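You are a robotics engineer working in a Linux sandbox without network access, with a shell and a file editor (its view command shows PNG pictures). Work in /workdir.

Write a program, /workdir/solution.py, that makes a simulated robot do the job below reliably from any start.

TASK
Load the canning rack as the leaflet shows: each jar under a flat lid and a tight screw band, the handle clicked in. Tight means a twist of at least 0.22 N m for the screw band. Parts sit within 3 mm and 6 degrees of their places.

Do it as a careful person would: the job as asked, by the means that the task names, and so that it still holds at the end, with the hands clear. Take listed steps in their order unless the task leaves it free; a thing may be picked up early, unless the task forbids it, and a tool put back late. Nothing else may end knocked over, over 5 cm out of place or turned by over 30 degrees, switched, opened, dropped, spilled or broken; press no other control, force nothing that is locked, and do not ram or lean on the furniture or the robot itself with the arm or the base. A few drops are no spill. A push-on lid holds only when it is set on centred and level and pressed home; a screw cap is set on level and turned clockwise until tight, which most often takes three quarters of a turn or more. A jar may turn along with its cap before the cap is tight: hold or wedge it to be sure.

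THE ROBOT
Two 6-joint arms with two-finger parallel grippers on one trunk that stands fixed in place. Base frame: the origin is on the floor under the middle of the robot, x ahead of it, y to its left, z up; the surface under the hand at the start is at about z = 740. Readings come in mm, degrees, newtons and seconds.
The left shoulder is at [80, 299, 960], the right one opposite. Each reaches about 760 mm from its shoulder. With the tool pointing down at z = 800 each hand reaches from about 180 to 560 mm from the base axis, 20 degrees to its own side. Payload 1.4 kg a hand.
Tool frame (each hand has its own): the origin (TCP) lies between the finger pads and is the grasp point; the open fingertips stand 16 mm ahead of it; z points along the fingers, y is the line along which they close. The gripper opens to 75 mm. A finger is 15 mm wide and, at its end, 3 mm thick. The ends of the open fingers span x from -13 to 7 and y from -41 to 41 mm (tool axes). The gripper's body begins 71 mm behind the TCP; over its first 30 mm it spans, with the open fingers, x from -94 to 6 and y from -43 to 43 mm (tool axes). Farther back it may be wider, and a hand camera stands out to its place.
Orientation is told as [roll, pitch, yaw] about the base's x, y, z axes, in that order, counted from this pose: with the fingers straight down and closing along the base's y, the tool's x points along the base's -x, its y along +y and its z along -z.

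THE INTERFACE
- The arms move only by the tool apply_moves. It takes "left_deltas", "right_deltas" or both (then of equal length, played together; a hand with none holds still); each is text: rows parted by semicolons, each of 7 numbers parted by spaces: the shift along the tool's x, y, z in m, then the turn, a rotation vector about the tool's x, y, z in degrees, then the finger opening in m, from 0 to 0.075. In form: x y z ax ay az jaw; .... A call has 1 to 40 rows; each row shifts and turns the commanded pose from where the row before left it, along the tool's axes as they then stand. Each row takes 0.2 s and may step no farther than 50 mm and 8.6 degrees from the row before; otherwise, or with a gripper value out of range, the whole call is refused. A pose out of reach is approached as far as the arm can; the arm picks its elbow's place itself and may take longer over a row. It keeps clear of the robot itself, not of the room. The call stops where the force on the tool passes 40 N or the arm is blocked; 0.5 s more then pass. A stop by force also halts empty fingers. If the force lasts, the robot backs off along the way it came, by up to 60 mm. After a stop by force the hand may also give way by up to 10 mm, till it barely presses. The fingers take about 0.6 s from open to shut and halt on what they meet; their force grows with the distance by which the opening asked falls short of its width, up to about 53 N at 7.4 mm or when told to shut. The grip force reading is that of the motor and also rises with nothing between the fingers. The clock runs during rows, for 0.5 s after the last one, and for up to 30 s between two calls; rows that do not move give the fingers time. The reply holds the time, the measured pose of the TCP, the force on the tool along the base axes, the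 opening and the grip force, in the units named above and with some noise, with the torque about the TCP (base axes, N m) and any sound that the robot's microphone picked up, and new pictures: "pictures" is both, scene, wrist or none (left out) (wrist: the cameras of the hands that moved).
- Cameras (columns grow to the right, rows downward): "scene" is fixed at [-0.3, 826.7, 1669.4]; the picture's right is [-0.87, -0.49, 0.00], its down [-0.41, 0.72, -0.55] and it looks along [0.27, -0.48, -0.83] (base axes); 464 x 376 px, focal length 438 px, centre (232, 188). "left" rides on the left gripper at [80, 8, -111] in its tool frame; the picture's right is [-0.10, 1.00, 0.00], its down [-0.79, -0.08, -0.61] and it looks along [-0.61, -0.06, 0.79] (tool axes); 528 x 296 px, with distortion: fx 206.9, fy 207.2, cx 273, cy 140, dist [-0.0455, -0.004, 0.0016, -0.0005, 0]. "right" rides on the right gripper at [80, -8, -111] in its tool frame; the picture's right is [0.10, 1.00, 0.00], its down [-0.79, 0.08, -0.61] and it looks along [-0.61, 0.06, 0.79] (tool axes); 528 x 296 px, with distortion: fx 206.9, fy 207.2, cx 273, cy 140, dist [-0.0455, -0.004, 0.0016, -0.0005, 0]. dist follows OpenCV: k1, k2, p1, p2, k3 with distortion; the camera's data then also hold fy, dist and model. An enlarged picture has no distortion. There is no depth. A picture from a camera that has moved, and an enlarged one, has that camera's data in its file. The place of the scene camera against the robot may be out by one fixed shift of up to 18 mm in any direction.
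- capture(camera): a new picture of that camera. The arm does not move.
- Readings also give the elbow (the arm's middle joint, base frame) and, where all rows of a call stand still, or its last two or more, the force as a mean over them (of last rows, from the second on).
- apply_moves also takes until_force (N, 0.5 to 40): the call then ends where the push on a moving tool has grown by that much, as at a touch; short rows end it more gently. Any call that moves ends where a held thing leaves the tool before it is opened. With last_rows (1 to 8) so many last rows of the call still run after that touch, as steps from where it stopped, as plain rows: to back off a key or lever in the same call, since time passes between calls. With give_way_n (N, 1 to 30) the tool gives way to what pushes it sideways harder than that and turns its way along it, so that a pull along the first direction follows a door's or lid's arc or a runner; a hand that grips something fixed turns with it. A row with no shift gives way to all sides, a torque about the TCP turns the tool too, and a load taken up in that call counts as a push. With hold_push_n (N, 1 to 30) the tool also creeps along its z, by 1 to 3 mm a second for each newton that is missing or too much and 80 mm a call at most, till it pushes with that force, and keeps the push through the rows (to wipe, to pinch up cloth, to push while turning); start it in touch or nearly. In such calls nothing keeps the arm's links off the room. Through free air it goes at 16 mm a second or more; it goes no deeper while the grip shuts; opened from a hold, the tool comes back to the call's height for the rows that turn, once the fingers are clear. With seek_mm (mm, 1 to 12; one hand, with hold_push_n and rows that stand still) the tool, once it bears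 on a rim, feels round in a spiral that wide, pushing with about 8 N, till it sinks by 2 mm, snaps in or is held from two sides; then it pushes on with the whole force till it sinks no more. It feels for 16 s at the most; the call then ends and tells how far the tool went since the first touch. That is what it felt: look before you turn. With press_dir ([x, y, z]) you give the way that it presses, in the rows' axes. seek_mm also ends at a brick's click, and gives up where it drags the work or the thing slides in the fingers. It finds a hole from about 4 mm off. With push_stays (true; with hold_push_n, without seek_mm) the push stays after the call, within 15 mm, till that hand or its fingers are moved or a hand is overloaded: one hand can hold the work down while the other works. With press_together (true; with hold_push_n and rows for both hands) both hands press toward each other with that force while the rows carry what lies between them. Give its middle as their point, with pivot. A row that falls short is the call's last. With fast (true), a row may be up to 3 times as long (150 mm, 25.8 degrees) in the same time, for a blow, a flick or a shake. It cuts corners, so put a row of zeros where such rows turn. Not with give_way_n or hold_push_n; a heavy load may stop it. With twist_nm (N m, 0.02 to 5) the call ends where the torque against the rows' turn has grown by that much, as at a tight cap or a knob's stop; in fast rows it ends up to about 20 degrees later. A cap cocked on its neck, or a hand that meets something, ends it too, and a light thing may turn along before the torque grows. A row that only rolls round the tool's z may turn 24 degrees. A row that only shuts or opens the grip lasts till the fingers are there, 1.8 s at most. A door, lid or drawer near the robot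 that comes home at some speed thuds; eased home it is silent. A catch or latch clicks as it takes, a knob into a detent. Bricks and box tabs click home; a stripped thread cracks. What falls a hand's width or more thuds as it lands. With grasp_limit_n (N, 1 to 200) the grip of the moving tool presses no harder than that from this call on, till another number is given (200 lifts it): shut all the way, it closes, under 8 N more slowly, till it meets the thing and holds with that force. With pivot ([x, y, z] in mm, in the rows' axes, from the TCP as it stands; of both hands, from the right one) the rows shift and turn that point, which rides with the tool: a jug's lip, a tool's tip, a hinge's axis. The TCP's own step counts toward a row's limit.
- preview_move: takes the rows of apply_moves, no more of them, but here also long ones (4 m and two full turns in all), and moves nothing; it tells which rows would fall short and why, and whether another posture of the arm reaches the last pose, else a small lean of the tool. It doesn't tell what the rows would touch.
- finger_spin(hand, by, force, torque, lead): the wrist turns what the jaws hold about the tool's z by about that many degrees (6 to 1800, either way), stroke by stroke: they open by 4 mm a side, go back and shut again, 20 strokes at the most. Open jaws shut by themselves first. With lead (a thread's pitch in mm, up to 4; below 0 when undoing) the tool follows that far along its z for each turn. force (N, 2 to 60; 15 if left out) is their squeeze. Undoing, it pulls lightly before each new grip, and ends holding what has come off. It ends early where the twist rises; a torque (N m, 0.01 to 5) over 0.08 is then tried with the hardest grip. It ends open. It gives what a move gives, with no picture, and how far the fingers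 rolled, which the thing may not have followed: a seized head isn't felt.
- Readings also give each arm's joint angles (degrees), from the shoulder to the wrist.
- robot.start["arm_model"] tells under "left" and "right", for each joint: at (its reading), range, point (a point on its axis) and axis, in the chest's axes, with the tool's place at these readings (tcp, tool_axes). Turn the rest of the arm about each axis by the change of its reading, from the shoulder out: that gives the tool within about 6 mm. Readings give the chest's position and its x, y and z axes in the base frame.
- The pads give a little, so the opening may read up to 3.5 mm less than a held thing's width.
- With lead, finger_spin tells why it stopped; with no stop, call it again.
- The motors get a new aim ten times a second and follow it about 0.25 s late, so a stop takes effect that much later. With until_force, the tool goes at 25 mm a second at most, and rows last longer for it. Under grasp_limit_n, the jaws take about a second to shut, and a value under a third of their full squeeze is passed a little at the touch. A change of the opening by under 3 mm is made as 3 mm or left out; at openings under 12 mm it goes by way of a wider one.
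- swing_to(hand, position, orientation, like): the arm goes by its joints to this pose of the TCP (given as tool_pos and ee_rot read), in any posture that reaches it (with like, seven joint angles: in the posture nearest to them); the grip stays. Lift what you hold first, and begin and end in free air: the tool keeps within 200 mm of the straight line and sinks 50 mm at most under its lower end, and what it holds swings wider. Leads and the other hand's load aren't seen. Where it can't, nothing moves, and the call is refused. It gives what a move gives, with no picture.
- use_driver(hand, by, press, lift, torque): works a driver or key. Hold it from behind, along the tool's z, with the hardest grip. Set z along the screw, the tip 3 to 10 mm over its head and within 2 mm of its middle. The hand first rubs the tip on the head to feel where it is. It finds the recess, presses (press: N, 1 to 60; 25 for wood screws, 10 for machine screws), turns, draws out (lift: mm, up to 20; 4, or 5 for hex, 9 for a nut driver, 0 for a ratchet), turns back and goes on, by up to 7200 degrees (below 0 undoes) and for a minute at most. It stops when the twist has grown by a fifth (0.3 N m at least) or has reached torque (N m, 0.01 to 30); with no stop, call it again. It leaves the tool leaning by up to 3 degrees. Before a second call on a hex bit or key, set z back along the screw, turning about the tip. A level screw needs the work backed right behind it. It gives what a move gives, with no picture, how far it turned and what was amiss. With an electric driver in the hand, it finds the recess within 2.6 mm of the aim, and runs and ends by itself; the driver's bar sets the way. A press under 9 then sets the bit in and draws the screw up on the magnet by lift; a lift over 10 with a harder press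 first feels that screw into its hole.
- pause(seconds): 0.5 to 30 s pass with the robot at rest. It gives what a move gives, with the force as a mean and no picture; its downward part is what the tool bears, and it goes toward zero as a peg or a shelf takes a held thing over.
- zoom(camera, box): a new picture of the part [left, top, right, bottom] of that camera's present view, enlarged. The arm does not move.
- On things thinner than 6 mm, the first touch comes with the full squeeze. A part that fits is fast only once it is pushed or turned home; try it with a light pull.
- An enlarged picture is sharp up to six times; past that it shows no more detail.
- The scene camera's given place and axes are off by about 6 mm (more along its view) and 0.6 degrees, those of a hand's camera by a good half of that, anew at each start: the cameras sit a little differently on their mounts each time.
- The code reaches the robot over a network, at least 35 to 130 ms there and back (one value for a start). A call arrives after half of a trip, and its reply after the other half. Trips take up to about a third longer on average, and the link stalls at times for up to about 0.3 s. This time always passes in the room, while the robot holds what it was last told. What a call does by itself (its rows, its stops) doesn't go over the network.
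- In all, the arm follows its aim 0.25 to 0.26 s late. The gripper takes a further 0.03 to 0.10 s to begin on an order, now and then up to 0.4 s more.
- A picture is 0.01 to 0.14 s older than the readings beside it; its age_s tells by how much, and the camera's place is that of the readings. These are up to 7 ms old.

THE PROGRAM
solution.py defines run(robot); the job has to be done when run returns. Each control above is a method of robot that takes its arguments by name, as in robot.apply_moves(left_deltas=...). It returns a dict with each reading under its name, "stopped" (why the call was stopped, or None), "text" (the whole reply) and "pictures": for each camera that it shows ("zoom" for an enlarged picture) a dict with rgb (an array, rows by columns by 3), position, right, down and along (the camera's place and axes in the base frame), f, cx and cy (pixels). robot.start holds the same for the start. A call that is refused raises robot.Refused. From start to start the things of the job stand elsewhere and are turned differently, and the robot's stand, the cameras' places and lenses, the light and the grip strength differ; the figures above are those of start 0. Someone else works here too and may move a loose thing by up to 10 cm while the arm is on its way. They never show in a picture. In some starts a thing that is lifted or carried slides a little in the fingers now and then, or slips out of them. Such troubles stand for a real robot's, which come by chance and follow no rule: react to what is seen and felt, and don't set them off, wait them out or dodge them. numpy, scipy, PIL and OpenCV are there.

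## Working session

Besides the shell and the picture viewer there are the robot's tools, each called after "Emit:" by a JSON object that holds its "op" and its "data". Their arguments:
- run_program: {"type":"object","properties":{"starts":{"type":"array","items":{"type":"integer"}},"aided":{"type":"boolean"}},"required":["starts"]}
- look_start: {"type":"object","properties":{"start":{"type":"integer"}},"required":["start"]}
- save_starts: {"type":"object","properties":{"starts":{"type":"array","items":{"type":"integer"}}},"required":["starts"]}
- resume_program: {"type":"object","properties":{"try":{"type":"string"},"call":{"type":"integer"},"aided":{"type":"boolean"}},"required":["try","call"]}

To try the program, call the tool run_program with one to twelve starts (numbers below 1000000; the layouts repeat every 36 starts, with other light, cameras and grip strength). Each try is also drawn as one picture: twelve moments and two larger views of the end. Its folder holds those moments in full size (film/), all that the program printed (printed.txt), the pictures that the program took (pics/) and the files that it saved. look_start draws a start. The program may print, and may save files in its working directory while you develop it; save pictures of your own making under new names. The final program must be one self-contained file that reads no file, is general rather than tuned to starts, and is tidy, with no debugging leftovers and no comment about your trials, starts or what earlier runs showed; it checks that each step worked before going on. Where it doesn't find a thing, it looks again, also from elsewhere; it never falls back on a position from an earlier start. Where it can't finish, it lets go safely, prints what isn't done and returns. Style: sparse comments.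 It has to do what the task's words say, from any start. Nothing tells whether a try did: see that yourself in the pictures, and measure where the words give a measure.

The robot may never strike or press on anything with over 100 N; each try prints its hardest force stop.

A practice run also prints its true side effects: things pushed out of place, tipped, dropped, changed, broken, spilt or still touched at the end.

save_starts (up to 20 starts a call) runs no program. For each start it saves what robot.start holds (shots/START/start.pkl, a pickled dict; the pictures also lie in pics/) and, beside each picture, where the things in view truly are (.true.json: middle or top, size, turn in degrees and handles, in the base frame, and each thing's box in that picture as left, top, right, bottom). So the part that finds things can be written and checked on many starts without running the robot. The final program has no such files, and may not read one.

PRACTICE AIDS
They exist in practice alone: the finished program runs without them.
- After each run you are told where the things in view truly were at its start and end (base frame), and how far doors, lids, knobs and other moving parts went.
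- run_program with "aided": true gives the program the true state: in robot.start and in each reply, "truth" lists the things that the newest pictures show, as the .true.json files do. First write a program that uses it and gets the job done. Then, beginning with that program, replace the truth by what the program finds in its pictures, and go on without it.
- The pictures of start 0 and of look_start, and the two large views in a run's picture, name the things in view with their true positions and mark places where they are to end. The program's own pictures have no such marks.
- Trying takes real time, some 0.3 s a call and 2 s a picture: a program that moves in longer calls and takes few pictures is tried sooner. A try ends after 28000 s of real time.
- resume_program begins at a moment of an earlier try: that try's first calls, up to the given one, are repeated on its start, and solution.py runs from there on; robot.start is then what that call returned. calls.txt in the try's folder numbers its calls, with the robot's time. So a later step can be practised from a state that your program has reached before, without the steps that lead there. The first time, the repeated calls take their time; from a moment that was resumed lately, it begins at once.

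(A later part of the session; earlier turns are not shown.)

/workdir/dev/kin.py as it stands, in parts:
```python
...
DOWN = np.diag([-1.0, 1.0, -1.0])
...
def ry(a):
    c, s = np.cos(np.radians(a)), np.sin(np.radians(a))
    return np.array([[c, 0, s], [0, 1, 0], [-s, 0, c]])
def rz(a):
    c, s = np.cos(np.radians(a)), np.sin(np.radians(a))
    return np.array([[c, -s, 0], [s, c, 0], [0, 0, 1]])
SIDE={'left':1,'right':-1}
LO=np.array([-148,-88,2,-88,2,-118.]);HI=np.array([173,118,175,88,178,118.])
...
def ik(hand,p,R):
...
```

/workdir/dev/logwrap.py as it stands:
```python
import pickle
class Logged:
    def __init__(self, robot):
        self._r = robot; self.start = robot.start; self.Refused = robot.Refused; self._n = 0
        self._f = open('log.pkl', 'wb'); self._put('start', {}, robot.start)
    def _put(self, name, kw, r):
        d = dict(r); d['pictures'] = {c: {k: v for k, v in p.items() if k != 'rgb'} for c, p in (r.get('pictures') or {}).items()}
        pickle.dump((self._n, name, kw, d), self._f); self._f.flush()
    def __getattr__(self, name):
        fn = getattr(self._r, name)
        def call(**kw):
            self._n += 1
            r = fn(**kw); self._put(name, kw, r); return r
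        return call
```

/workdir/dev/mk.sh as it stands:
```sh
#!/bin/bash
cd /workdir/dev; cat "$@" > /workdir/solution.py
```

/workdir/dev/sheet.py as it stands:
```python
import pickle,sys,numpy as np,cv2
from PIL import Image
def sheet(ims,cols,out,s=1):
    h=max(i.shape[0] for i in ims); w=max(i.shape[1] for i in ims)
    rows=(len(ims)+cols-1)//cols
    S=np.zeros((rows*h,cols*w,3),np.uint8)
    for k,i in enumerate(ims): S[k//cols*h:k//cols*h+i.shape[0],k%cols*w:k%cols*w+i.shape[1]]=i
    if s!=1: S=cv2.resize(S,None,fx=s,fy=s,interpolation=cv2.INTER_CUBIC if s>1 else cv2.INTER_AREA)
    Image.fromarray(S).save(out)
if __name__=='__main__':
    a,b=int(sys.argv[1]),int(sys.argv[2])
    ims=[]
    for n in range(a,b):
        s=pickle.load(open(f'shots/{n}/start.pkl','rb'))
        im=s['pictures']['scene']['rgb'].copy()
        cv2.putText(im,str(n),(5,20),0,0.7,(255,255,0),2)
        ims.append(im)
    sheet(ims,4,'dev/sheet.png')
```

View /workdir/dev/sheet.png

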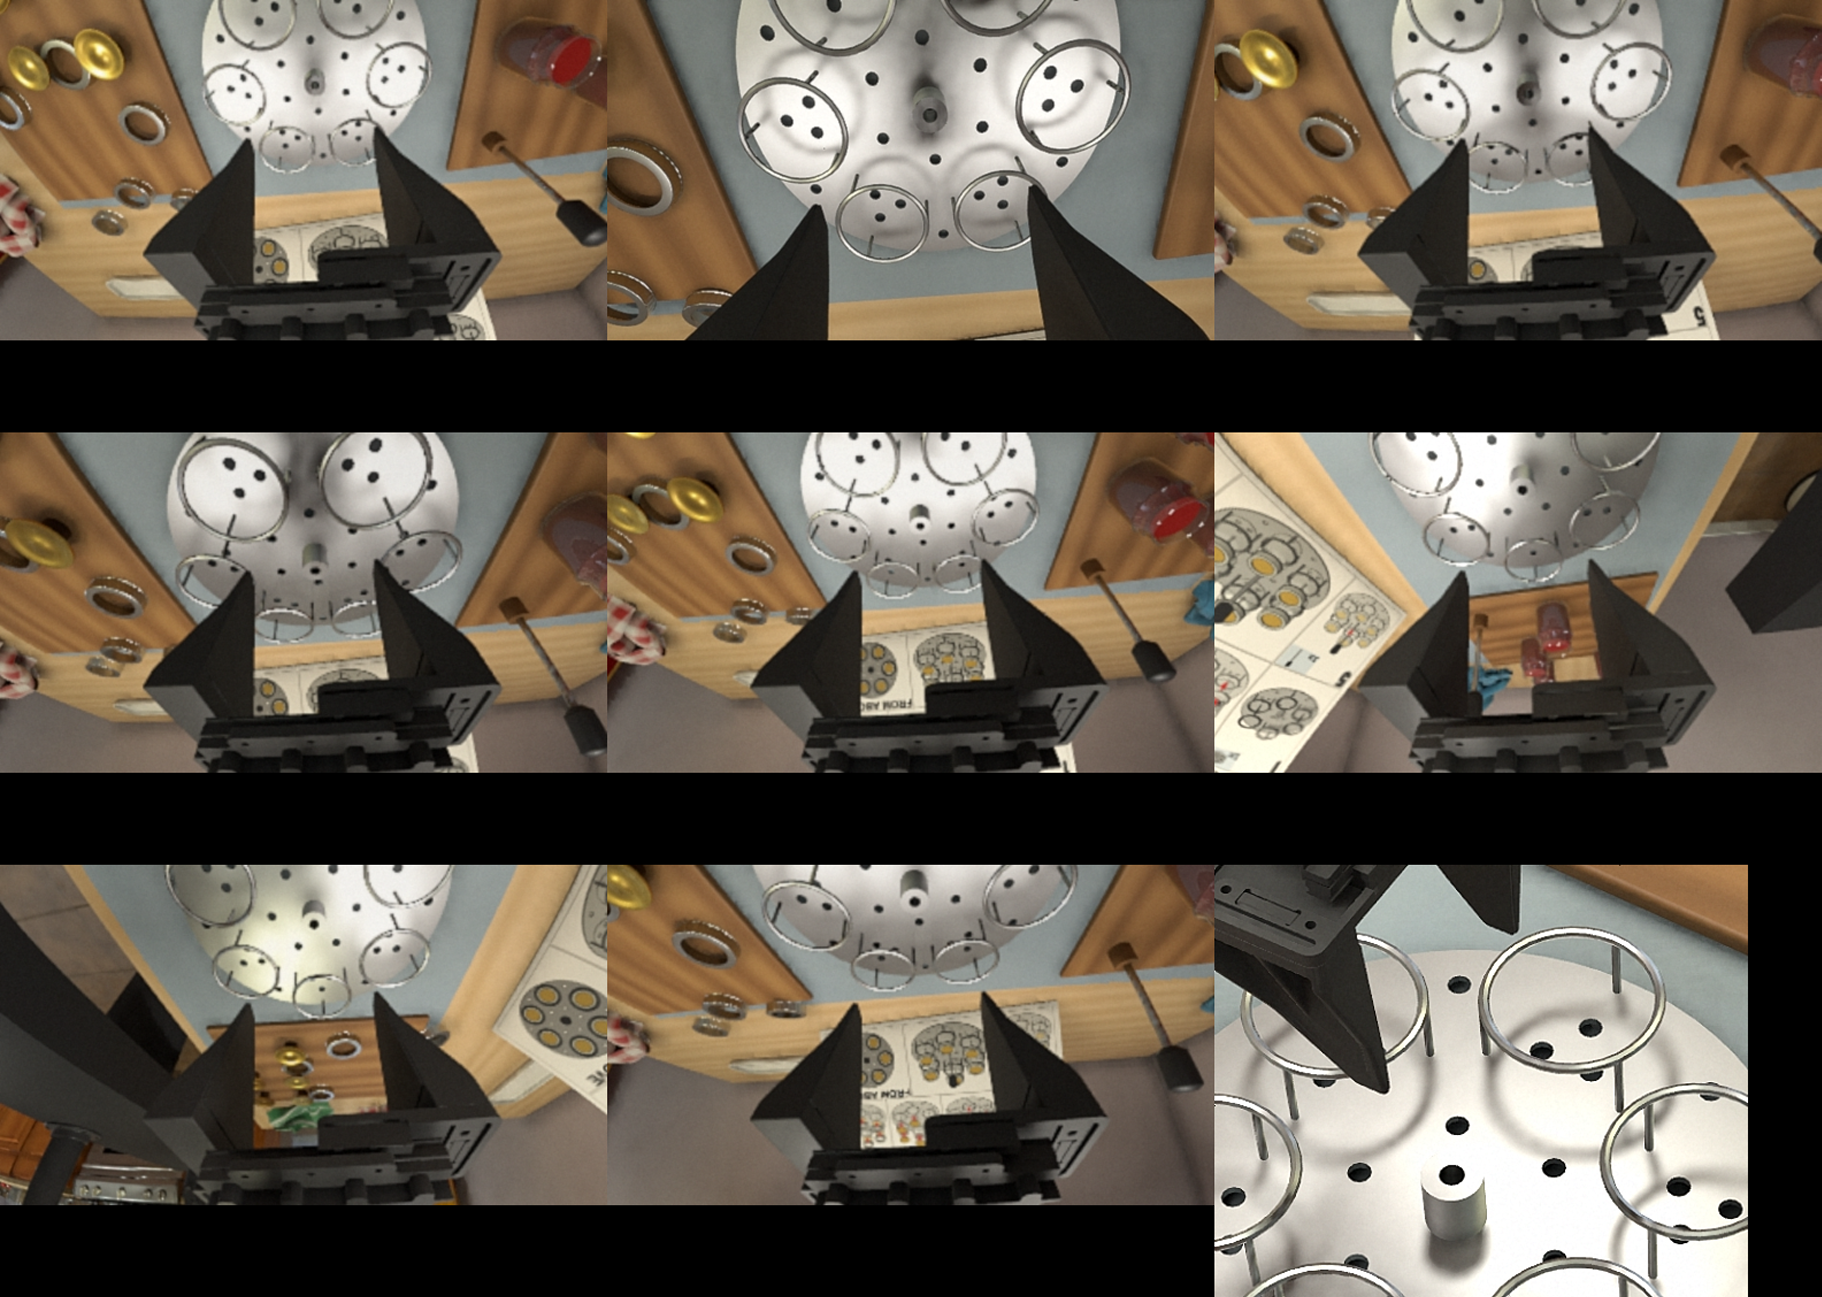

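```bash
cd /workdir; cat > dev/tools.py <<'E'
import pickle,glob,json,numpy as np,cv2,sys
from PIL import Image
sys.path.insert(0,'/workdir/dev')
from sheet import sheet
np.set_printoptions(precision=2,suppress=True,linewidth=170)
def rundir(n): return glob.glob(f'/workdir/runs/{int(n):03d}_*')[0]
def loadpic(f):
    d=json.load(open(f[:-4]+'.json')); d={k:(np.array(v) if isinstance(v,list) else v) for k,v in d.items()}
    d['rgb']=np.array(Image.open(f).convert('RGB')); d['file']=f; return d
def loadlog(n,pics=True):
    d=rundir(n); f=open(d+'/log.pkl','rb'); L=[]
    while True:
        try: L.append(pickle.load(f))
        except EOFError: break
    if pics:
        files={c:sorted(glob.glob(d+f'/pics/*_{c}.png'),key=lambda s:int(s.split('/')[-1].split('_')[0])) for c in ['scene','left','right','zoom']}
        for e in L:
            for c,p in e[3]['pictures'].items():
                if files[c]: p['file']=files[c].pop(0)
    return L
def rgb(p):
    if 'rgb' not in p: p['rgb']=np.array(Image.open(p['file']).convert('RGB'))
    return p
def show(ims,cols=2,s=1): sheet(ims,cols,'/workdir/dev/sheet.png',s)
E
cat > dev/cam0.py <<'E'
import numpy as np,cv2
class Cam:
    def __init__(s,p):
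        s.rgb=p.get('rgb'); s.p=np.array(p['position'],float); s.R=np.array([p['right'],p['down'],p['along']]).T
        s.K=np.array([[p['f'],0,p['cx']-.5],[0,p.get('fy',p['f']),p['cy']-.5],[0,0,1]]); s.d=np.array(p.get('dist',np.zeros(5)),float)
    def proj(s,X):
        Y=(np.asarray(X,float)-s.p)@s.R; x=Y[...,0]/Y[...,2]; y=Y[...,1]/Y[...,2]; r2=x*x+y*y; k1,k2,p1,p2,k3=s.d
        g=1+r2*(k1+r2*(k2+r2*k3))
        return np.stack([(x*g+2*p1*x*y+p2*(r2+2*x*x))*s.K[0,0]+s.K[0,2],(y*g+p1*(r2+2*y*y)+2*p2*x*y)*s.K[1,1]+s.K[1,2]],-1)
    def rays(s,uv):
        n=cv2.undistortPointsIter(np.asarray(uv,float).reshape(-1,1,2),s.K,s.d,None,None,(3,20,1e-6)).reshape(-1,2)
        return np.c_[n,np.ones(len(n))]@s.R.T
    def onz(s,uv,z):
        r=s.rays(uv); return s.p+r*((z-s.p[2])/r[:,2])[:,None]
    def top(s,c,half,z,res):
        g=np.arange(-half,half,res); X,Y=np.meshgrid(c[0]+g,c[1]+g,indexing='ij')
        uv=s.proj(np.stack([X,Y,np.full_like(X,z)],-1)).astype(np.float32)
        return cv2.remap(s.rgb,uv[...,0],uv[...,1],cv2.INTER_CUBIC)
E
python3 - <<'E'
import sys; sys.path.insert(0,'/workdir/dev')
from tools import *; from cam0 import *
ims=[]
for f,c,yaw in [('runs/003_start1/pics/006_zoom.png',(455,254),-99),(sorted(glob.glob('runs/004*/pics/*zoom.png'))[-2],(404,290),-88)]:
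    cam=Cam(loadpic(f)); t=cam.top(c,150,742,0.4)
    g=cv2.cvtColor(t,cv2.COLOR_RGB2GRAY)
    m=(g<0.4*cv2.medianBlur(g,61)).astype(np.uint8); m=cv2.morphologyEx(m,cv2.MORPH_OPEN,cv2.getStructuringElement(2,(11,11)))
    n,l,st,ce=cv2.connectedComponentsWithStats(m)
    P=np.array([ce[i][::-1]*0.4-150 for i in range(1,n) if 200<st[i,4]<600]); A=[2*np.sqrt(st[i,4]/np.pi)*.4 for i in range(1,n) if 200<st[i,4]<600]
    r=np.hypot(*P.T); 
    inner=P[np.argsort(r)[:8]]
    from scipy.optimize import least_squares
    c0=least_squares(lambda x:np.hypot(*(inner-x[:2]).T)-x[2],[*np.median(inner,0),40],loss='cauchy').x
    print(c0,np.median(A))
    Q=P-c0[:2]; o=np.argsort(np.hypot(*Q.T))
    print(np.c_[np.hypot(*Q.T),(np.degrees(np.arctan2(Q[:,1],Q[:,0]))-yaw)%360][o].T)
    ims.append(t)
show(ims,2)
E
```

```text
[14.9  15.2  40.61] 8.099216094459734
[[ 10.06  40.57  40.57  40.58  40.58  40.66  40.72  80.75  80.83  80.86  80.87  80.93  80.93  80.96  80.98  80.99  81.01  98.47  98.49  98.5   98.61  98.63 107.57
  107.66 107.74 107.75 114.15]
 [ 82.39  29.85 149.84 329.79 209.94 269.84  89.94 187.37 172.35  52.47  67.39 247.4  307.28 232.43 127.3  292.32 112.38 179.88  59.9  239.92 119.83 299.79 209.87
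  149.81  89.88 269.88 323.37]]
[-11.92  -3.87  35.74] 8.322513516576159
[[ 35.63  35.65  35.74  55.37  62.64  62.77  65.92  66.24  81.59  87.44  87.45  87.9   99.98 102.   102.32 118.82 121.34 121.39 149.97]
 [  1.3  177.9   64.53  49.31 239.31  89.3  318.31 220.53 306.87  21.15 269.3   62.9  198.77  11.76 107.14 114.26  38.41 140.37  29.77]]
```

View /workdir/dev/sheet.png

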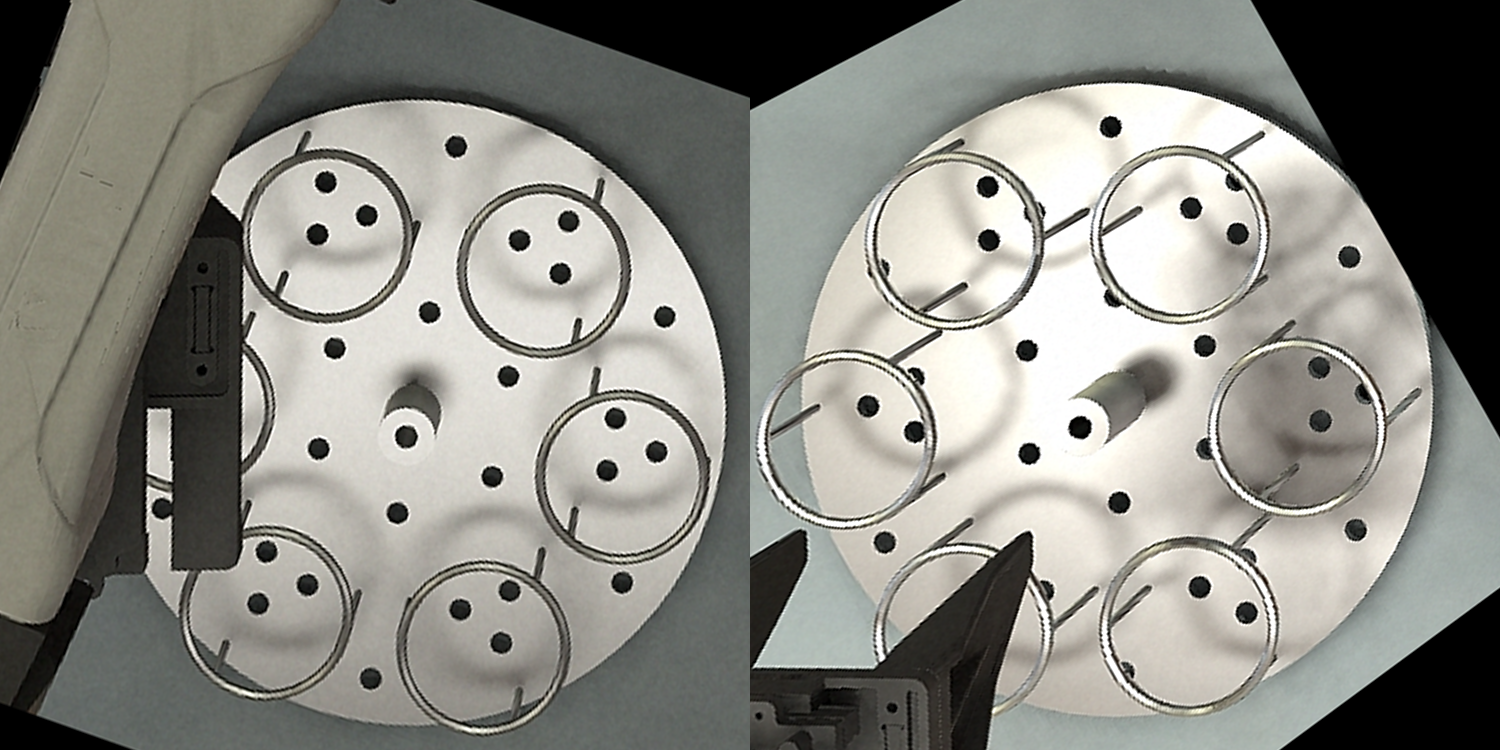

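```bash
cd /workdir; cat > dev/pnp0.py <<'E'
from tools import *; from cam0 import *; from kin import *
import copy
from scipy.optimize import least_squares
from scipy import ndimage as ndi
def pol(r,a): return np.array([r*np.cos(np.radians(a)),r*np.sin(np.radians(a)),0])
HOLES=np.array([pol(r,30+60*k) for r in (40,106) for k in range(6)]+[pol(85,60*k)+pol(12,60*k+120*j) for k in range(6) for j in range(3)])
def blobs(cam,c,half=170,z=742.5,res=1.0):
    t=cam.top(c,half,z,res); g=np.log(cv2.cvtColor(t,cv2.COLOR_RGB2GRAY).astype(np.float32)+25)
    s=2.8/res; b=cv2.GaussianBlur(g,(0,0),s)
    xx=cv2.Sobel(b,-1,2,0)/4; yy=cv2.Sobel(b,-1,0,2)/4; xy=cv2.Sobel(b,-1,1,1)/4
    e=((xx+yy)/2-np.hypot((xx-yy)/2,xy))*s*s
    out=[]
    for i,j in zip(*np.nonzero((e==ndi.maximum_filter(e,7))&(e>0.1))):
        if min(i,j)<2 or max(i,j)>len(e)-3: continue
        di=(e[i-1,j]-e[i+1,j])/2/(e[i-1,j]-2*e[i,j]+e[i+1,j]); dj=(e[i,j-1]-e[i,j+1])/2/(e[i,j-1]-2*e[i,j]+e[i,j+1])
        out.append([c[0]-half+(i+di)*res,c[1]-half+(j+dj)*res,z])
    return np.array(out)
def moved(cam,x):
    c=copy.copy(cam); c.p=cam.p+x[:3]; c.R=Rot.from_rotvec(x[3:],degrees=True).as_matrix()@cam.R; return c
def fit(cam,c,yaw):
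    H=HOLES@rz(yaw).T+[c[0],c[1],742.5]
    B=blobs(cam,c); uv=cam.proj(B); best=[]
    for a in (-6,-3,0,3,6):
      for sc in (.9,.95,1,1.05,1.1):
        h=sc*HOLES@rz(yaw+a).T+[c[0],c[1],742.5]
        D=(B[:,None,:2]-h[None,:,:2]).reshape(-1,2); D=D[np.hypot(*D.T)<50]
        if not len(D): continue
        s=np.exp(-((D[:,None]-D[None])**2).sum(-1)/2/9).sum(1); k=s.argmax(); best.append((s[k],h+[*D[k],0]))
    h=max(best,key=lambda b:b[0])[1]; x=np.zeros(6)
    for tol in (6,5,3,2):
        d=np.linalg.norm(B[:,None]-h[None],axis=-1); j=d.argmin(0); ok=d.min(0)<tol
        r=least_squares(lambda x:np.r_[(moved(cam,x).proj(H[ok])-uv[j[ok]]).ravel()/.3,x/[20,20,20,5,5,5]],x,loss='soft_l1'); x=r.x
        c2=moved(cam,x); B=blobs(c2,c); uv=c2.proj(B); h=H
    return c2,ok.sum(),np.sqrt(np.mean(r.fun[:-6]**2))*.3
if __name__=='__main__':
    L=loadlog(4); D=[]
    for n,name,kw,r in L:
        if 'left' in r['pictures']:
            cam=Cam(rgb(r['pictures']['left'])); c2,k,rms=fit(cam,(404,290),-88)
            p=np.array(r['left_tool_pos']); dR=c2.R@cam.R.T; p2=c2.p+dR@(p-cam.p)
            q=np.delete(r['left_joint angles'],2); R=Rot.from_euler('xyz',r['left_ee_rot'],degrees=True).as_matrix()@DOWN
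            q2=ik('left',p2,dR@R)
            print(n,k,round(rms,2),'dp',p2-p,'dR',Rot.from_matrix(dR).as_rotvec(degrees=True),'q',q.round(0),'dq',q2-q)
E
cd dev; python3 pnp0.py
```

```text
0 28 0.16 dp [ 0.66  1.97 -5.77] dR [1.59 1.72 1.28] q [ 3. 10. 88. 82. 90.  3.] dq [ 0.16  1.71 -0.42  0.5   1.39  1.46]
3 27 0.18 dp [-0.11  0.64 -5.21] dR [1.26 1.83 1.02] q [ 2. 26. 89. 64. 90.  2.] dq [ 0.35  2.04 -1.47  1.3   1.17  1.29]
6 26 0.34 dp [ 0.22 -0.42 -5.75] dR [1.38 1.96 1.1 ] q [ 2. 30. 95. 54. 90.  2.] dq [ 0.5   2.35 -1.98  1.64  1.24  1.6 ]
8 25 0.38 dp [ 0.13  0.66 -7.58] dR [0.72 2.16 1.35] q [  2.  14. 125.  27.  90.   2.] dq [ 0.19  2.74 -1.67  1.22  1.    1.4 ]
10 22 0.27 dp [-0.76  0.77 -8.31] dR [0.82 1.68 1.44] q [  2.   6. 117.  42.  90.   2.] dq [ 0.28  1.93 -0.35  0.13  1.09  1.54]
12 19 0.39 dp [-0.13 -0.53 -7.18] dR [0.4  2.14 1.39] q [ -9.  16. 110.  41.  88.  -8.] dq [ 0.41  2.35 -1.43  1.11  1.04  1.63]
14 19 0.38 dp [-0.45  2.62 -7.34] dR [1.37 1.36 1.43] q [ 12.  16. 109.  40.  92.  11.] dq [ 0.1   1.74 -0.71  0.63  1.37  1.26]
16 16 0.44 dp [-0.14 -0.2  -7.06] dR [1.14 1.8  1.25] q [  2.  16. 109.  44. 100.  45.] dq [ 0.58  2.27 -1.39  1.25  1.27  1.59]
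18 15 0.41 dp [-0.33  1.45 -7.18] dR [0.81 1.11 1.13] q [  2.  18. 105.  57. 105.  91.] dq [ 0.17  1.51 -0.35  0.32  0.77  1.33]
20 18 0.34 dp [-0.86  0.33 -7.44] dR [1.19 1.94 1.26] q [  2.  16. 109.  44.  80. -42.] dq [ 0.49  2.06 -0.93  0.58  1.41  1.54]
22 16 0.29 dp [-0.8   1.03 -6.81] dR [1.16 1.71 1.11] q [  2.  18. 105.  56.  76. -88.] dq [ 0.39  1.79 -0.77  0.44  1.05  1.6 ]
24 17 0.37 dp [-1.1   0.38 -7.98] dR [0.77 1.75 1.17] q [  2.  16. 109.  41.  90.   1.] dq [ 0.27  1.9  -0.59  0.47  0.94  1.21]
26 9 0.12 dp [-0.25 -0.1  -7.18] dR [0.48 1.85 1.07] q [ 2. 31. 87. 46. 90.  1.] dq [ 0.2   2.   -1.67  1.53  0.68  1.08]
28 12 0.16 dp [ 1.84 -0.81 -5.82] dR [1.27 2.03 0.95] q [ 2. 47. 60. 72. 90.  1.] dq [ 0.44  3.5  -4.48  3.15  1.23  1.4 ]
30 23 0.23 dp [-0.07  1.72 -6.74] dR [1.3  1.6  1.14] q [  2.  18. 109.  54.  90.   1.] dq [ 0.12  2.08 -0.79  0.36  1.2   1.3 ]
32 24 0.15 dp [ 0.62  0.27 -5.9 ] dR [1.43 1.49 1.11] q [ 2. 27. 93. 59. 90.  1.] dq [ 0.47  1.91 -1.24  0.87  1.39  1.58]
34 16 0.53 dp [-0.44  1.02 -9.5 ] dR [0.39 1.75 1.63] q [  2.   5. 126.  20.  90.   1.] dq [ 0.2   2.15 -0.68  0.31  1.19  1.42]
36 7 0.6 dp [-3.9   3.   -9.67] dR [-0.69  0.36  1.16] q [  2.  15. 113.  21.  90.   1.] dq [-0.59  0.34  1.88 -1.87 -0.34  0.79]
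38 28 0.14 dp [ 2.38  1.69 -4.71] dR [1.63 1.53 0.7 ] q [ 2. 42. 73. 79. 90.  1.] dq [ 0.18  2.53 -2.64  1.7   1.25  1.22]
40 26 0.34 dp [ 0.34  0.39 -6.04] dR [1.63 2.02 1.11] q [ 2. 29. 91. 60. 90.  1.] dq [ 0.4   2.44 -1.97  1.62  1.5   1.56]
```

```bash
cd /workdir/dev; cat > a1.py <<'E'
from tools import *; from kin import *
L=loadlog(4,False)
def pose_of(r,h): return np.array(r[h+'_tool_pos']),Rot.from_euler('xyz',r[h+'_ee_rot'],degrees=True).as_matrix()@DOWN
p,R=pose_of(L[0][3],'left'); qp=ik('left',p,R)
for n,name,kw,r in L:
    if 'left_deltas' in kw:
        for row in kw['left_deltas'].split(';'):
            v=np.array(row.split(),float); p=p+R@v[:3]*1000; R=R@Rot.from_rotvec(v[3:6],degrees=True).as_matrix()
        qc=ik('left',p,R); q=ik('left',*pose_of(r,'left'))
        if r['pictures']: print(n,'dir',(q-qp).round(0),'cmd-q',qc-q, 'first',e0); qp=q
        else: e0=qc-q
print(L[3][3].keys())
E
python3 a1.py
```

```text
3 dir [ -1.  16.   2. -17.   0.  -1.] cmd-q [-0.38  1.12 -0.72 -0.4   0.3  -0.38] first [-0.39  1.33 -0.73 -1.78  0.34 -0.59]
6 dir [ -0.   4.   6. -10.   0.  -0.] cmd-q [-0.13  0.88  0.42 -0.39  0.27 -0.23] first [-0.16  0.92  0.48 -1.99  0.22 -0.26]
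8 dir [  0. -16.  30. -27.   0.   0.] cmd-q [ 0.21 -1.42  1.13 -0.9   0.46  0.09] first [ 0.21 -1.61  1.77 -5.45  0.51  0.17]
10 dir [ 0. -8. -8. 15. -0.  0.] cmd-q [ 0.18 -0.73 -0.54  0.58  0.54  0.08] first [ 0.16 -0.85 -0.69  3.45  0.46  0.08]
12 dir [-10.   9.  -7.  -2.  -2. -10.] cmd-q [ 0.33  0.39 -1.15 -0.2  -0.38 -0.13] first [-0.06  0.56 -1.55 -0.22 -0.87 -1.57]
14 dir [20.  0. -1. -0.  4. 19.] cmd-q [-0.17  0.91 -1.14  0.25  0.59  0.32] first [ 0.14  1.07 -1.31  0.25  1.32  2.26]
16 dir [-10.   0.  -0.   4.   8.  35.] cmd-q [-0.39  0.54 -0.91  0.79  0.55  0.38] first [-0.47  0.6  -0.99  1.01  0.77  2.27]
18 dir [-0.  2. -4. 12.  4. 46.] cmd-q [-0.26  0.9  -0.93  0.81  0.38  0.71] first [-0.33  0.9  -0.93  0.87  0.39  1.73]
20 dir [  -0.   -2.    4.  -13.  -24. -133.] cmd-q [-0.3  -0.3  -0.87  0.69 -0.67 -0.6 ] first [-0.29 -0.34 -0.84  1.   -1.02 -2.86]
22 dir [ -0.   1.  -4.  12.  -5. -46.] cmd-q [-0.23  1.01 -0.89  0.78 -0.43 -0.55] first [-0.27  1.   -0.87  0.98 -0.67 -2.96]
24 dir [ -0.  -2.   4. -15.  14.  89.] cmd-q [-0.12 -1.15  0.53 -0.47  0.72  0.75] first [-0.14 -1.18  0.61 -0.63  1.26  2.96]
26 dir [ -0.  14. -22.   6.   0.   0.] cmd-q [-0.26  1.16 -1.18  1.03  0.6   0.43] first [-0.26  1.26 -1.43  2.28  0.58  0.43]
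28 dir [ -0.  16. -27.  26.  -0.   0.] cmd-q [-0.28  1.05 -0.82  0.57  0.29  0.32] first [-0.27  1.61 -1.84  5.04  0.32  0.33]
30 dir [  0. -29.  49. -18.  -0.   0.] cmd-q [ 0.08 -1.3   0.13  0.18  0.32  0.78] first [ 0.11 -1.54  0.64 -1.39  0.34  0.81]
32 dir [ -0.  10. -16.   4.   0.  -0.] cmd-q [-0.07  1.21 -1.68  1.18  0.29  0.53] first [-0.03  1.38 -1.85  2.47  0.27  0.57]
34 dir [  0. -23.  33. -38.   0.   0.] cmd-q [ 0.23 -1.03  0.91 -1.06  0.83  0.71] first [ 0.27 -1.25  1.11 -4.34  0.91  0.71]
36 dir [ -0.  10. -12.   1.   0.   0.] cmd-q [-0.06  1.28 -1.23  0.77  0.61  0.39] first [-0.09  1.55 -1.42  1.68  0.58  0.38]
38 dir [ -0.  28. -41.  58.  -0.   0.] cmd-q [-0.26  1.18 -1.    0.91 -0.28  0.22] first [-0.29  1.34 -1.35  3.41 -0.34  0.28]
40 dir [ -0. -13.  18. -18.   0.  -0.] cmd-q [-0.07 -0.84  0.73 -0.69  0.01  0.43] first [-0.13 -1.01  1.19 -3.58 -0.03  0.37]
dict_keys(['stopped', 'text', 'clock', 'left_tool_pos', 'left_ee_rot', 'left_force', 'left_mean force', 'left_torque', 'left_grip_width', 'left_gripper_force', 'left_joint angles', 'left_elbow', 'right_tool_pos', 'right_ee_rot', 'right_force', 'right_mean force', 'right_torque', 'right_grip_width', 'right_gripper_force', 'right_joint angles', 'right_elbow', "left joints allow a turn about the tool's z of", 'chest position', 'chest axes', 'truth', 'pictures'])
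```

```bash
cd /workdir/dev; cat > exp2.py <<'E'
def pose_of(r,h):
    return np.array(r[h+'_tool_pos']),Rot.from_euler('xyz',r[h+'_ee_rot'],degrees=True).as_matrix()@DOWN
def rows_to(p0,R0,p1,R1,jaw,step=45,turn=8):
    w=Rot.from_matrix(R0.T@R1).as_rotvec(degrees=True)
    n=int(max(1,np.ceil(np.linalg.norm(p1-p0)/step),np.ceil(np.linalg.norm(w)/turn)))
    out=[];R=R0
    for i in range(n):
        d=R.T@(p1-p0)/n/1000
        out.append(' '.join('%.6f'%v for v in [*d,*(w/n),jaw/1000]))
        R=R@Rot.from_rotvec(w/n,degrees=True).as_matrix()
    return out
def ok(h,p,R):
    q=ik(h,p,R); return q is not None and (q>LO+3).all() and (q<HI-3).all() and q[2]>30
def run(robot):
    robot=Logged(robot); rng=np.random.default_rng(1)
    c=np.array([t for t in robot.start['truth'] if 'rack' in t['name']][0]['centre'])
    for h,N in (('left',26),('right',10)):
        o='right' if h=='left' else 'left'
        r=robot.swing_to(hand=o,position=[250,-480*SIDE[h],1000],orientation=[0,0,-30*SIDE[h]])
        if h=='left': p,R=pose_of(robot.start,h)
        else: p,R=np.array([250,-480.,1000]),rz(-30)@DOWN
        k=0
        for _ in range(200000):
            p1=np.array([rng.uniform(220,560),rng.uniform(0,600) if h=='left' else rng.uniform(-150,200),rng.uniform(840,1000)])
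            if p1[2]<940 and (np.hypot(*(p1-c)[:2])>90): continue
            R1=rz(rng.uniform(-110,110))@ry(-rng.uniform(-20,25))@DOWN
            cam=p1+R1@[80,0,-111]; v=R1.T@(np.array([c[0],c[1],742])-cam); v/=np.linalg.norm(v)
            if v@[-.3,0,.954]<.95: continue
            w=Rot.from_matrix(R.T@R1).as_rotvec()
            if not all(ok(h,p+(p1-p)*t,R@Rot.from_rotvec(w*t).as_matrix()) for t in np.linspace(.1,1,10)): continue
            if min(p[2],p1[2])<940 and np.hypot(*(p1-p)[:2])>120 : continue
            r=robot.apply_moves(**{h+'_deltas':';'.join(rows_to(p,R,p1,R1,75)+['0 0 0 0 0 0 0.075']*6)},pictures='wrist')
            p,R=p1,R1; k+=1
            if r['stopped']: print(r['stopped']); return
            if k==N: break
E
./mk.sh kin.py logwrap.py exp2.py
```

```text
(no output)
```

Emit:
{"op": "run_program", "data": {"starts": [3,13,17], "aided": true}}

```text
start 3: the program ran to its end; ended at 122 s after 38 calls; force stops 0; side effects: none; picture: runs/005_start3/film.png
truly, at the start (base frame, mm): canning rack middle [413.0, 254.0, 759.0], turned 89.0 degrees; filled jelly jar middle [242.0, 687.0, 787.0], turned -59.0 degrees; flat jar lid middle [218.0, 30.0, 770.0], turned 180.0 degrees; filled jelly jar middle [230.0, 567.0, 787.0], turned -16.0 degrees; flat jar lid middle [218.0, -60.0, 770.0], turned 180.0 degrees; filled jelly jar middle [306.0, 448.0, 787.0], turned 4.0 degrees; flat jar lid middle [218.0, -150.0, 770.0], turned 180.0 degrees; filled jelly jar middle [458.0, 651.0, 787.0], turned 84.0 degrees; flat jar lid middle [302.0, 30.0, 770.0], turned 180.0 degrees; filled jelly jar middle [360.0, 552.0, 787.0], turned 17.0 degrees; flat jar lid middle [302.0, -60.0, 770.0], turned 180.0 degrees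; filled jelly jar middle [392.0, 461.0, 787.0], turned 175.0 degrees; flat jar lid middle [302.0, -150.0, 770.0], turned 180.0 degrees; screw band middle [350.0, 27.0, 757.0], turned 80.0 degrees; screw band middle [386.0, -60.0, 757.0], turned 180.0 degrees; screw band middle [403.0, -137.0, 757.0], turned -2.0 degrees
truly, at the end (base frame, mm): canning rack middle [413.0, 254.0, 759.0], turned 89.0 degrees; filled jelly jar middle [242.0, 687.0, 787.0], turned -59.0 degrees; flat jar lid middle [218.0, 30.0, 770.0], turned 180.0 degrees; filled jelly jar middle [230.0, 567.0, 787.0], turned -16.0 degrees; flat jar lid middle [218.0, -60.0, 770.0], turned 180.0 degrees; filled jelly jar middle [306.0, 448.0, 787.0], turned 4.0 degrees; flat jar lid middle [218.0, -150.0, 770.0], turned 180.0 degrees; filled jelly jar middle [458.0, 651.0, 787.0], turned 84.0 degrees; flat jar lid middle [302.0, 30.0, 770.0], turned 180.0 degrees; filled jelly jar middle [360.0, 552.0, 787.0], turned 17.0 degrees; flat jar lid middle [302.0, -60.0, 770.0], turned 180.0 degrees; filled jelly jar middle [392.0, 461.0, 787.0], turned 175.0 degrees; flat jar lid middle [302.0, -150.0, 770.0], turned 180.0 degrees; screw band middle [350.0, 27.0, 757.0], turned 80.0 degrees; screw band middle [386.0, -60.0, 757.0], turned 180.0 degrees; screw band middle [403.0, -137.0, 757.0], turned -2.0 degrees

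start 13: the program ran to its end; ended at 136 s after 38 calls; force stops 0; side effects: none; picture: runs/005_start13/film.png
truly, at the start (base frame, mm): canning rack middle [343.0, 194.0, 759.0], turned 165.0 degrees; filled jelly jar middle [261.0, 614.0, 787.0], turned -80.0 degrees; flat jar lid middle [268.0, -20.0, 770.0], turned 180.0 degrees; filled jelly jar middle [263.0, 503.0, 787.0], turned 156.0 degrees; flat jar lid middle [268.0, -110.0, 770.0], turned 180.0 degrees; filled jelly jar middle [306.0, 413.0, 787.0], turned -78.0 degrees; flat jar lid middle [268.0, -200.0, 770.0], turned 180.0 degrees; filled jelly jar middle [369.0, 593.0, 787.0], turned 128.0 degrees; flat jar lid middle [352.0, -20.0, 770.0], turned 180.0 degrees; filled jelly jar middle [403.0, 507.0, 787.0], turned 22.0 degrees; flat jar lid middle [352.0, -110.0, 770.0], turned 180.0 degrees; filled jelly jar middle [406.0, 417.0, 787.0], turned 72.0 degrees; flat jar lid middle [352.0, -200.0, 770.0], turned 180.0 degrees; screw band middle [276.0, -154.0, 757.0], turned 117.0 degrees; screw band middle [411.0, -132.0, 757.0], turned -26.0 degrees; screw band middle [401.0, -18.0, 757.0], turned 12.0 degrees
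truly, at the end (base frame, mm): canning rack middle [343.0, 194.0, 759.0], turned 165.0 degrees; filled jelly jar middle [261.0, 614.0, 787.0], turned -80.0 degrees; flat jar lid middle [268.0, -20.0, 770.0], turned 180.0 degrees; filled jelly jar middle [263.0, 503.0, 787.0], turned 156.0 degrees; flat jar lid middle [268.0, -110.0, 770.0], turned 180.0 degrees; filled jelly jar middle [306.0, 413.0, 787.0], turned -78.0 degrees; flat jar lid middle [268.0, -200.0, 770.0], turned 180.0 degrees; filled jelly jar middle [369.0, 593.0, 787.0], turned 128.0 degrees; flat jar lid middle [352.0, -20.0, 770.0], turned 180.0 degrees; flat jar lid middle [352.0, -110.0, 770.0], turned 180.0 degrees; filled jelly jar middle [406.0, 417.0, 787.0], turned 72.0 degrees; flat jar lid middle [352.0, -200.0, 770.0], turned 180.0 degrees; screw band middle [276.0, -154.0, 757.0], turned 117.0 degrees; screw band middle [411.0, -132.0, 757.0], turned -26.0 degrees; screw band middle [401.0, -18.0, 757.0], turned 12.0 degrees; screw band middle [574.0, -40.0, 754.0], turned -90.0 degrees

start 17: the program ran to its end; ended at 126 s after 38 calls; force stops 0; side effects: none; picture: runs/005_start17/film.png
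truly, at the start (base frame, mm): canning rack middle [385.0, 292.0, 759.0], turned -79.0 degrees; filled jelly jar middle [290.0, 690.0, 787.0], turned 180.0 degrees; flat jar lid middle [244.0, 80.0, 770.0], turned 180.0 degrees; filled jelly jar middle [290.0, 600.0, 787.0], turned -130.0 degrees; flat jar lid middle [244.0, -10.0, 770.0], turned 180.0 degrees; filled jelly jar middle [298.0, 491.0, 787.0], turned 119.0 degrees; flat jar lid middle [244.0, -100.0, 770.0], turned 180.0 degrees; filled jelly jar middle [377.0, 723.0, 787.0], turned 174.0 degrees; flat jar lid middle [328.0, 80.0, 770.0], turned 180.0 degrees; filled jelly jar middle [451.0, 577.0, 787.0], turned -21.0 degrees; flat jar lid middle [328.0, -10.0, 770.0], turned 180.0 degrees; filled jelly jar middle [410.0, 486.0, 787.0], turned 73.0 degrees; flat jar lid middle [328.0, -100.0, 770.0], turned 180.0 degrees; screw band middle [403.0, 99.0, 757.0], turned -9.0 degrees; screw band middle [375.0, -95.0, 757.0], turned 129.0 degrees; screw band middle [255.0, -54.0, 757.0], turned -2.0 degrees
truly, at the end (base frame, mm): canning rack middle [385.0, 292.0, 759.0], turned -79.0 degrees; filled jelly jar middle [290.0, 690.0, 787.0], turned 180.0 degrees; flat jar lid middle [244.0, 80.0, 770.0], turned 180.0 degrees; filled jelly jar middle [290.0, 600.0, 787.0], turned -130.0 degrees; flat jar lid middle [244.0, -10.0, 770.0], turned 180.0 degrees; filled jelly jar middle [298.0, 491.0, 787.0], turned 119.0 degrees; flat jar lid middle [244.0, -100.0, 770.0], turned 180.0 degrees; filled jelly jar middle [377.0, 723.0, 787.0], turned 174.0 degrees; flat jar lid middle [328.0, 80.0, 770.0], turned 180.0 degrees; filled jelly jar middle [451.0, 577.0, 787.0], turned -21.0 degrees; flat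 jar lid middle [328.0, -10.0, 770.0], turned 180.0 degrees; filled jelly jar middle [410.0, 486.0, 787.0], turned 73.0 degrees; flat jar lid middle [328.0, -100.0, 770.0], turned 180.0 degrees; screw band middle [403.0, 99.0, 757.0], turned -9.0 degrees; screw band middle [375.0, -95.0, 757.0], turned 129.0 degrees; screw band middle [255.0, -54.0, 757.0], turned -2.0 degrees
```

```bash
ls /workdir/runs
```

```text
002_start1
003_start1
004_start0
005_start13
005_start17
005_start3
```

```bash
cd /workdir/dev; sed -i "s|^def rundir(n): .*|def rundir(n): return glob.glob('/workdir/runs/'+('%03d_start%d'%n if isinstance(n,tuple) else '%03d_*'%int(n)))[0]|" tools.py
cat > a2.py <<'E'
from pnp0 import *
def pose_of(r,h): return np.array(r[h+'_tool_pos']),Rot.from_euler('xyz',r[h+'_ee_rot'],degrees=True).as_matrix()@DOWN
out={}
for st in (3,13,17):
    L=loadlog((5,st)); t=[t for t in L[0][3]['truth'] if 'rack' in t['name']][0]; c=t['centre']; yaw=t['yaw']
    qp={h:ik(h,*pose_of(L[0][3],h)) for h in SIDE}
    for n,name,kw,r in L[1:]:
      for h in SIDE:
        q=ik(h,*pose_of(r,h))
        if h in r['pictures']:
            cam=Cam(rgb(r['pictures'][h]))
            try: c2,k,rms=fit(cam,c,yaw)
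            except Exception as e: k=0
            if k>=14:
                H=HOLES@rz(yaw).T+[c[0],c[1],742.5]; B=blobs(c2,c); d=np.linalg.norm(B[:,None]-H[None],axis=-1); ok=d.min(0)<2
                cam.rgb=None;c2.rgb=None
                out.setdefault((st,h),[]).append(dict(q=q,dq=q-qp[h],cam=cam,c2=c2,ids=np.nonzero(ok)[0],uv=c2.proj(B[d.argmin(0)[ok]]),c=c,yaw=yaw,rms=rms,pose=pose_of(r,h)))
        qp[h]=q
pickle.dump(out,open('cal.pkl','wb'))
for k,v in out.items():
    print(k,len(v),np.median([o['rms'] for o in v]))
    if k[0]==3 and k[1]=='left':
      for o in v:
        cam,c2=o['cam'],o['c2']; p,R=o['pose']; dR=c2.R@cam.R.T; p2=c2.p+dR@(p-cam.p)
        print(len(o['ids']),p.round(0),'dp',(p2-p).round(1),'dR',Rot.from_matrix(dR).as_rotvec(degrees=True).round(1),'q',o['q'].round(0))
E
python3 a2.py
```

```text
(3, 'left') 22 0.1527200997788328
21 [398. 197. 969.] dp [-0.8  4.8 -4.6] dR [1.1 2.9 2. ] q [ 20.  26.  74.  78.  90. -24.]
22 [348. 190. 946.] dp [-0.5  7.7 -5. ] dR [1.8 2.9 2.2] q [ 27.  17.  93.  73.  91. -43.]
24 [349. 253. 945.] dp [-1.6  0.7 -5.7] dR [0.6 3.6 1.8] q [ 10.   9. 102.  63.  91.  -1.]
26 [365. 222. 860.] dp [ 0.3  6.8 -2.7] dR [1.4 3.  2.2] q [ 22.  27. 101.  58.  94. -42.]
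26 [471. 266. 864.] dp [ 3.5 -2.3 -5.5] dR [-0.8  3.6  1.6] q [-8. 40. 83. 62. 72. 80.]
23 [406. 335. 915.] dp [-3.1 -2.5 -5.7] dR [-0.5  3.5  2.2] q [ -5.  23.  91.  62.  87. -20.]
28 [387. 313. 918.] dp [ 0.9 -2.1 -1.3] dR [-0.1  3.1  2.1] q [-4. 32. 80. 78. 88.  5.]
22 [434. 300. 852.] dp [ 4.8 -4.9 -2.6] dR [-0.6  3.5  1.6] q [-12.  39.  87.  62.  75.  59.]
22 [370. 264. 939.] dp [-3.4  2.  -7.1] dR [0.  3.5 2.2] q [  7.  10. 102.  59.  86. -18.]
27 [363. 285. 969.] dp [ 0.1 -2.5 -4.9] dR [0.1 3.7 2.2] q [ 0. 11. 94. 71. 93. 32.]
21 [443. 258. 848.] dp [-4.   5.3 -6.1] dR [0.5 3.6 2.2] q [  7.  30.  97.  49.  78. -65.]
17 [474. 216. 859.] dp [-1.2  4.5 -3.1] dR [0.9 2.7 2.1] q [ 13.  53.  56.  75.  91. -15.]
27 [404. 269. 932.] dp [ 4.2 -2.4 -4.8] dR [-0.4  3.7  1.8] q [-5. 24. 89. 71. 82. 64.]
15 [337. 346. 998.] dp [-4.3  0.5 -7.1] dR [-1.2  2.8  2.2] q [ -4.   8.  92.  80.  88. -47.]
28 [415. 326. 948.] dp [-1.7  4.8 -4.7] dR [0.1 2.8 2.2] q [  8.  23.  87.  74. 103. -75.]
15 [ 286.  190. 1000.] dp [ -1.3   6.7 -10.6] dR [1.1 2.8 1.8] q [ 28. -12. 111.  64. 101.  30.]
20 [393. 224. 868.] dp [ -1.3   2.  -10.4] dR [0.4 3.6 1.7] q [ 13.   8. 123.  24.  92.   4.]
17 [430. 210. 971.] dp [-0.8  6.4 -5.6] dR [1.2 3.1 2.1] q [ 19.  28.  71.  80.  88. -60.]
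20 [415. 218. 871.] dp [-3.1  6.1 -6.6] dR [1.3 3.1 1.9] q [ 17.  27.  96.  57.  86. -67.]
22 [383. 282. 949.] dp [-3.6  2.  -7.4] dR [0.1 3.5 1.9] q [  5.  10. 100.  63.  81. -54.]
23 [386. 292. 992.] dp [ 1.  -0.9 -5.5] dR [-0.5  3.5  2. ] q [-4. 19. 80. 82. 90. 51.]
24 [346. 257. 993.] dp [ 0.  -2.9 -7.4] dR [0.4 3.5 2. ] q [ 7.  4. 97. 72. 98. 47.]
(13, 'left') 23 0.14646164325349226
(13, 'right') 4 0.23157250576540755
(17, 'left') 23 0.16980967992769902
```

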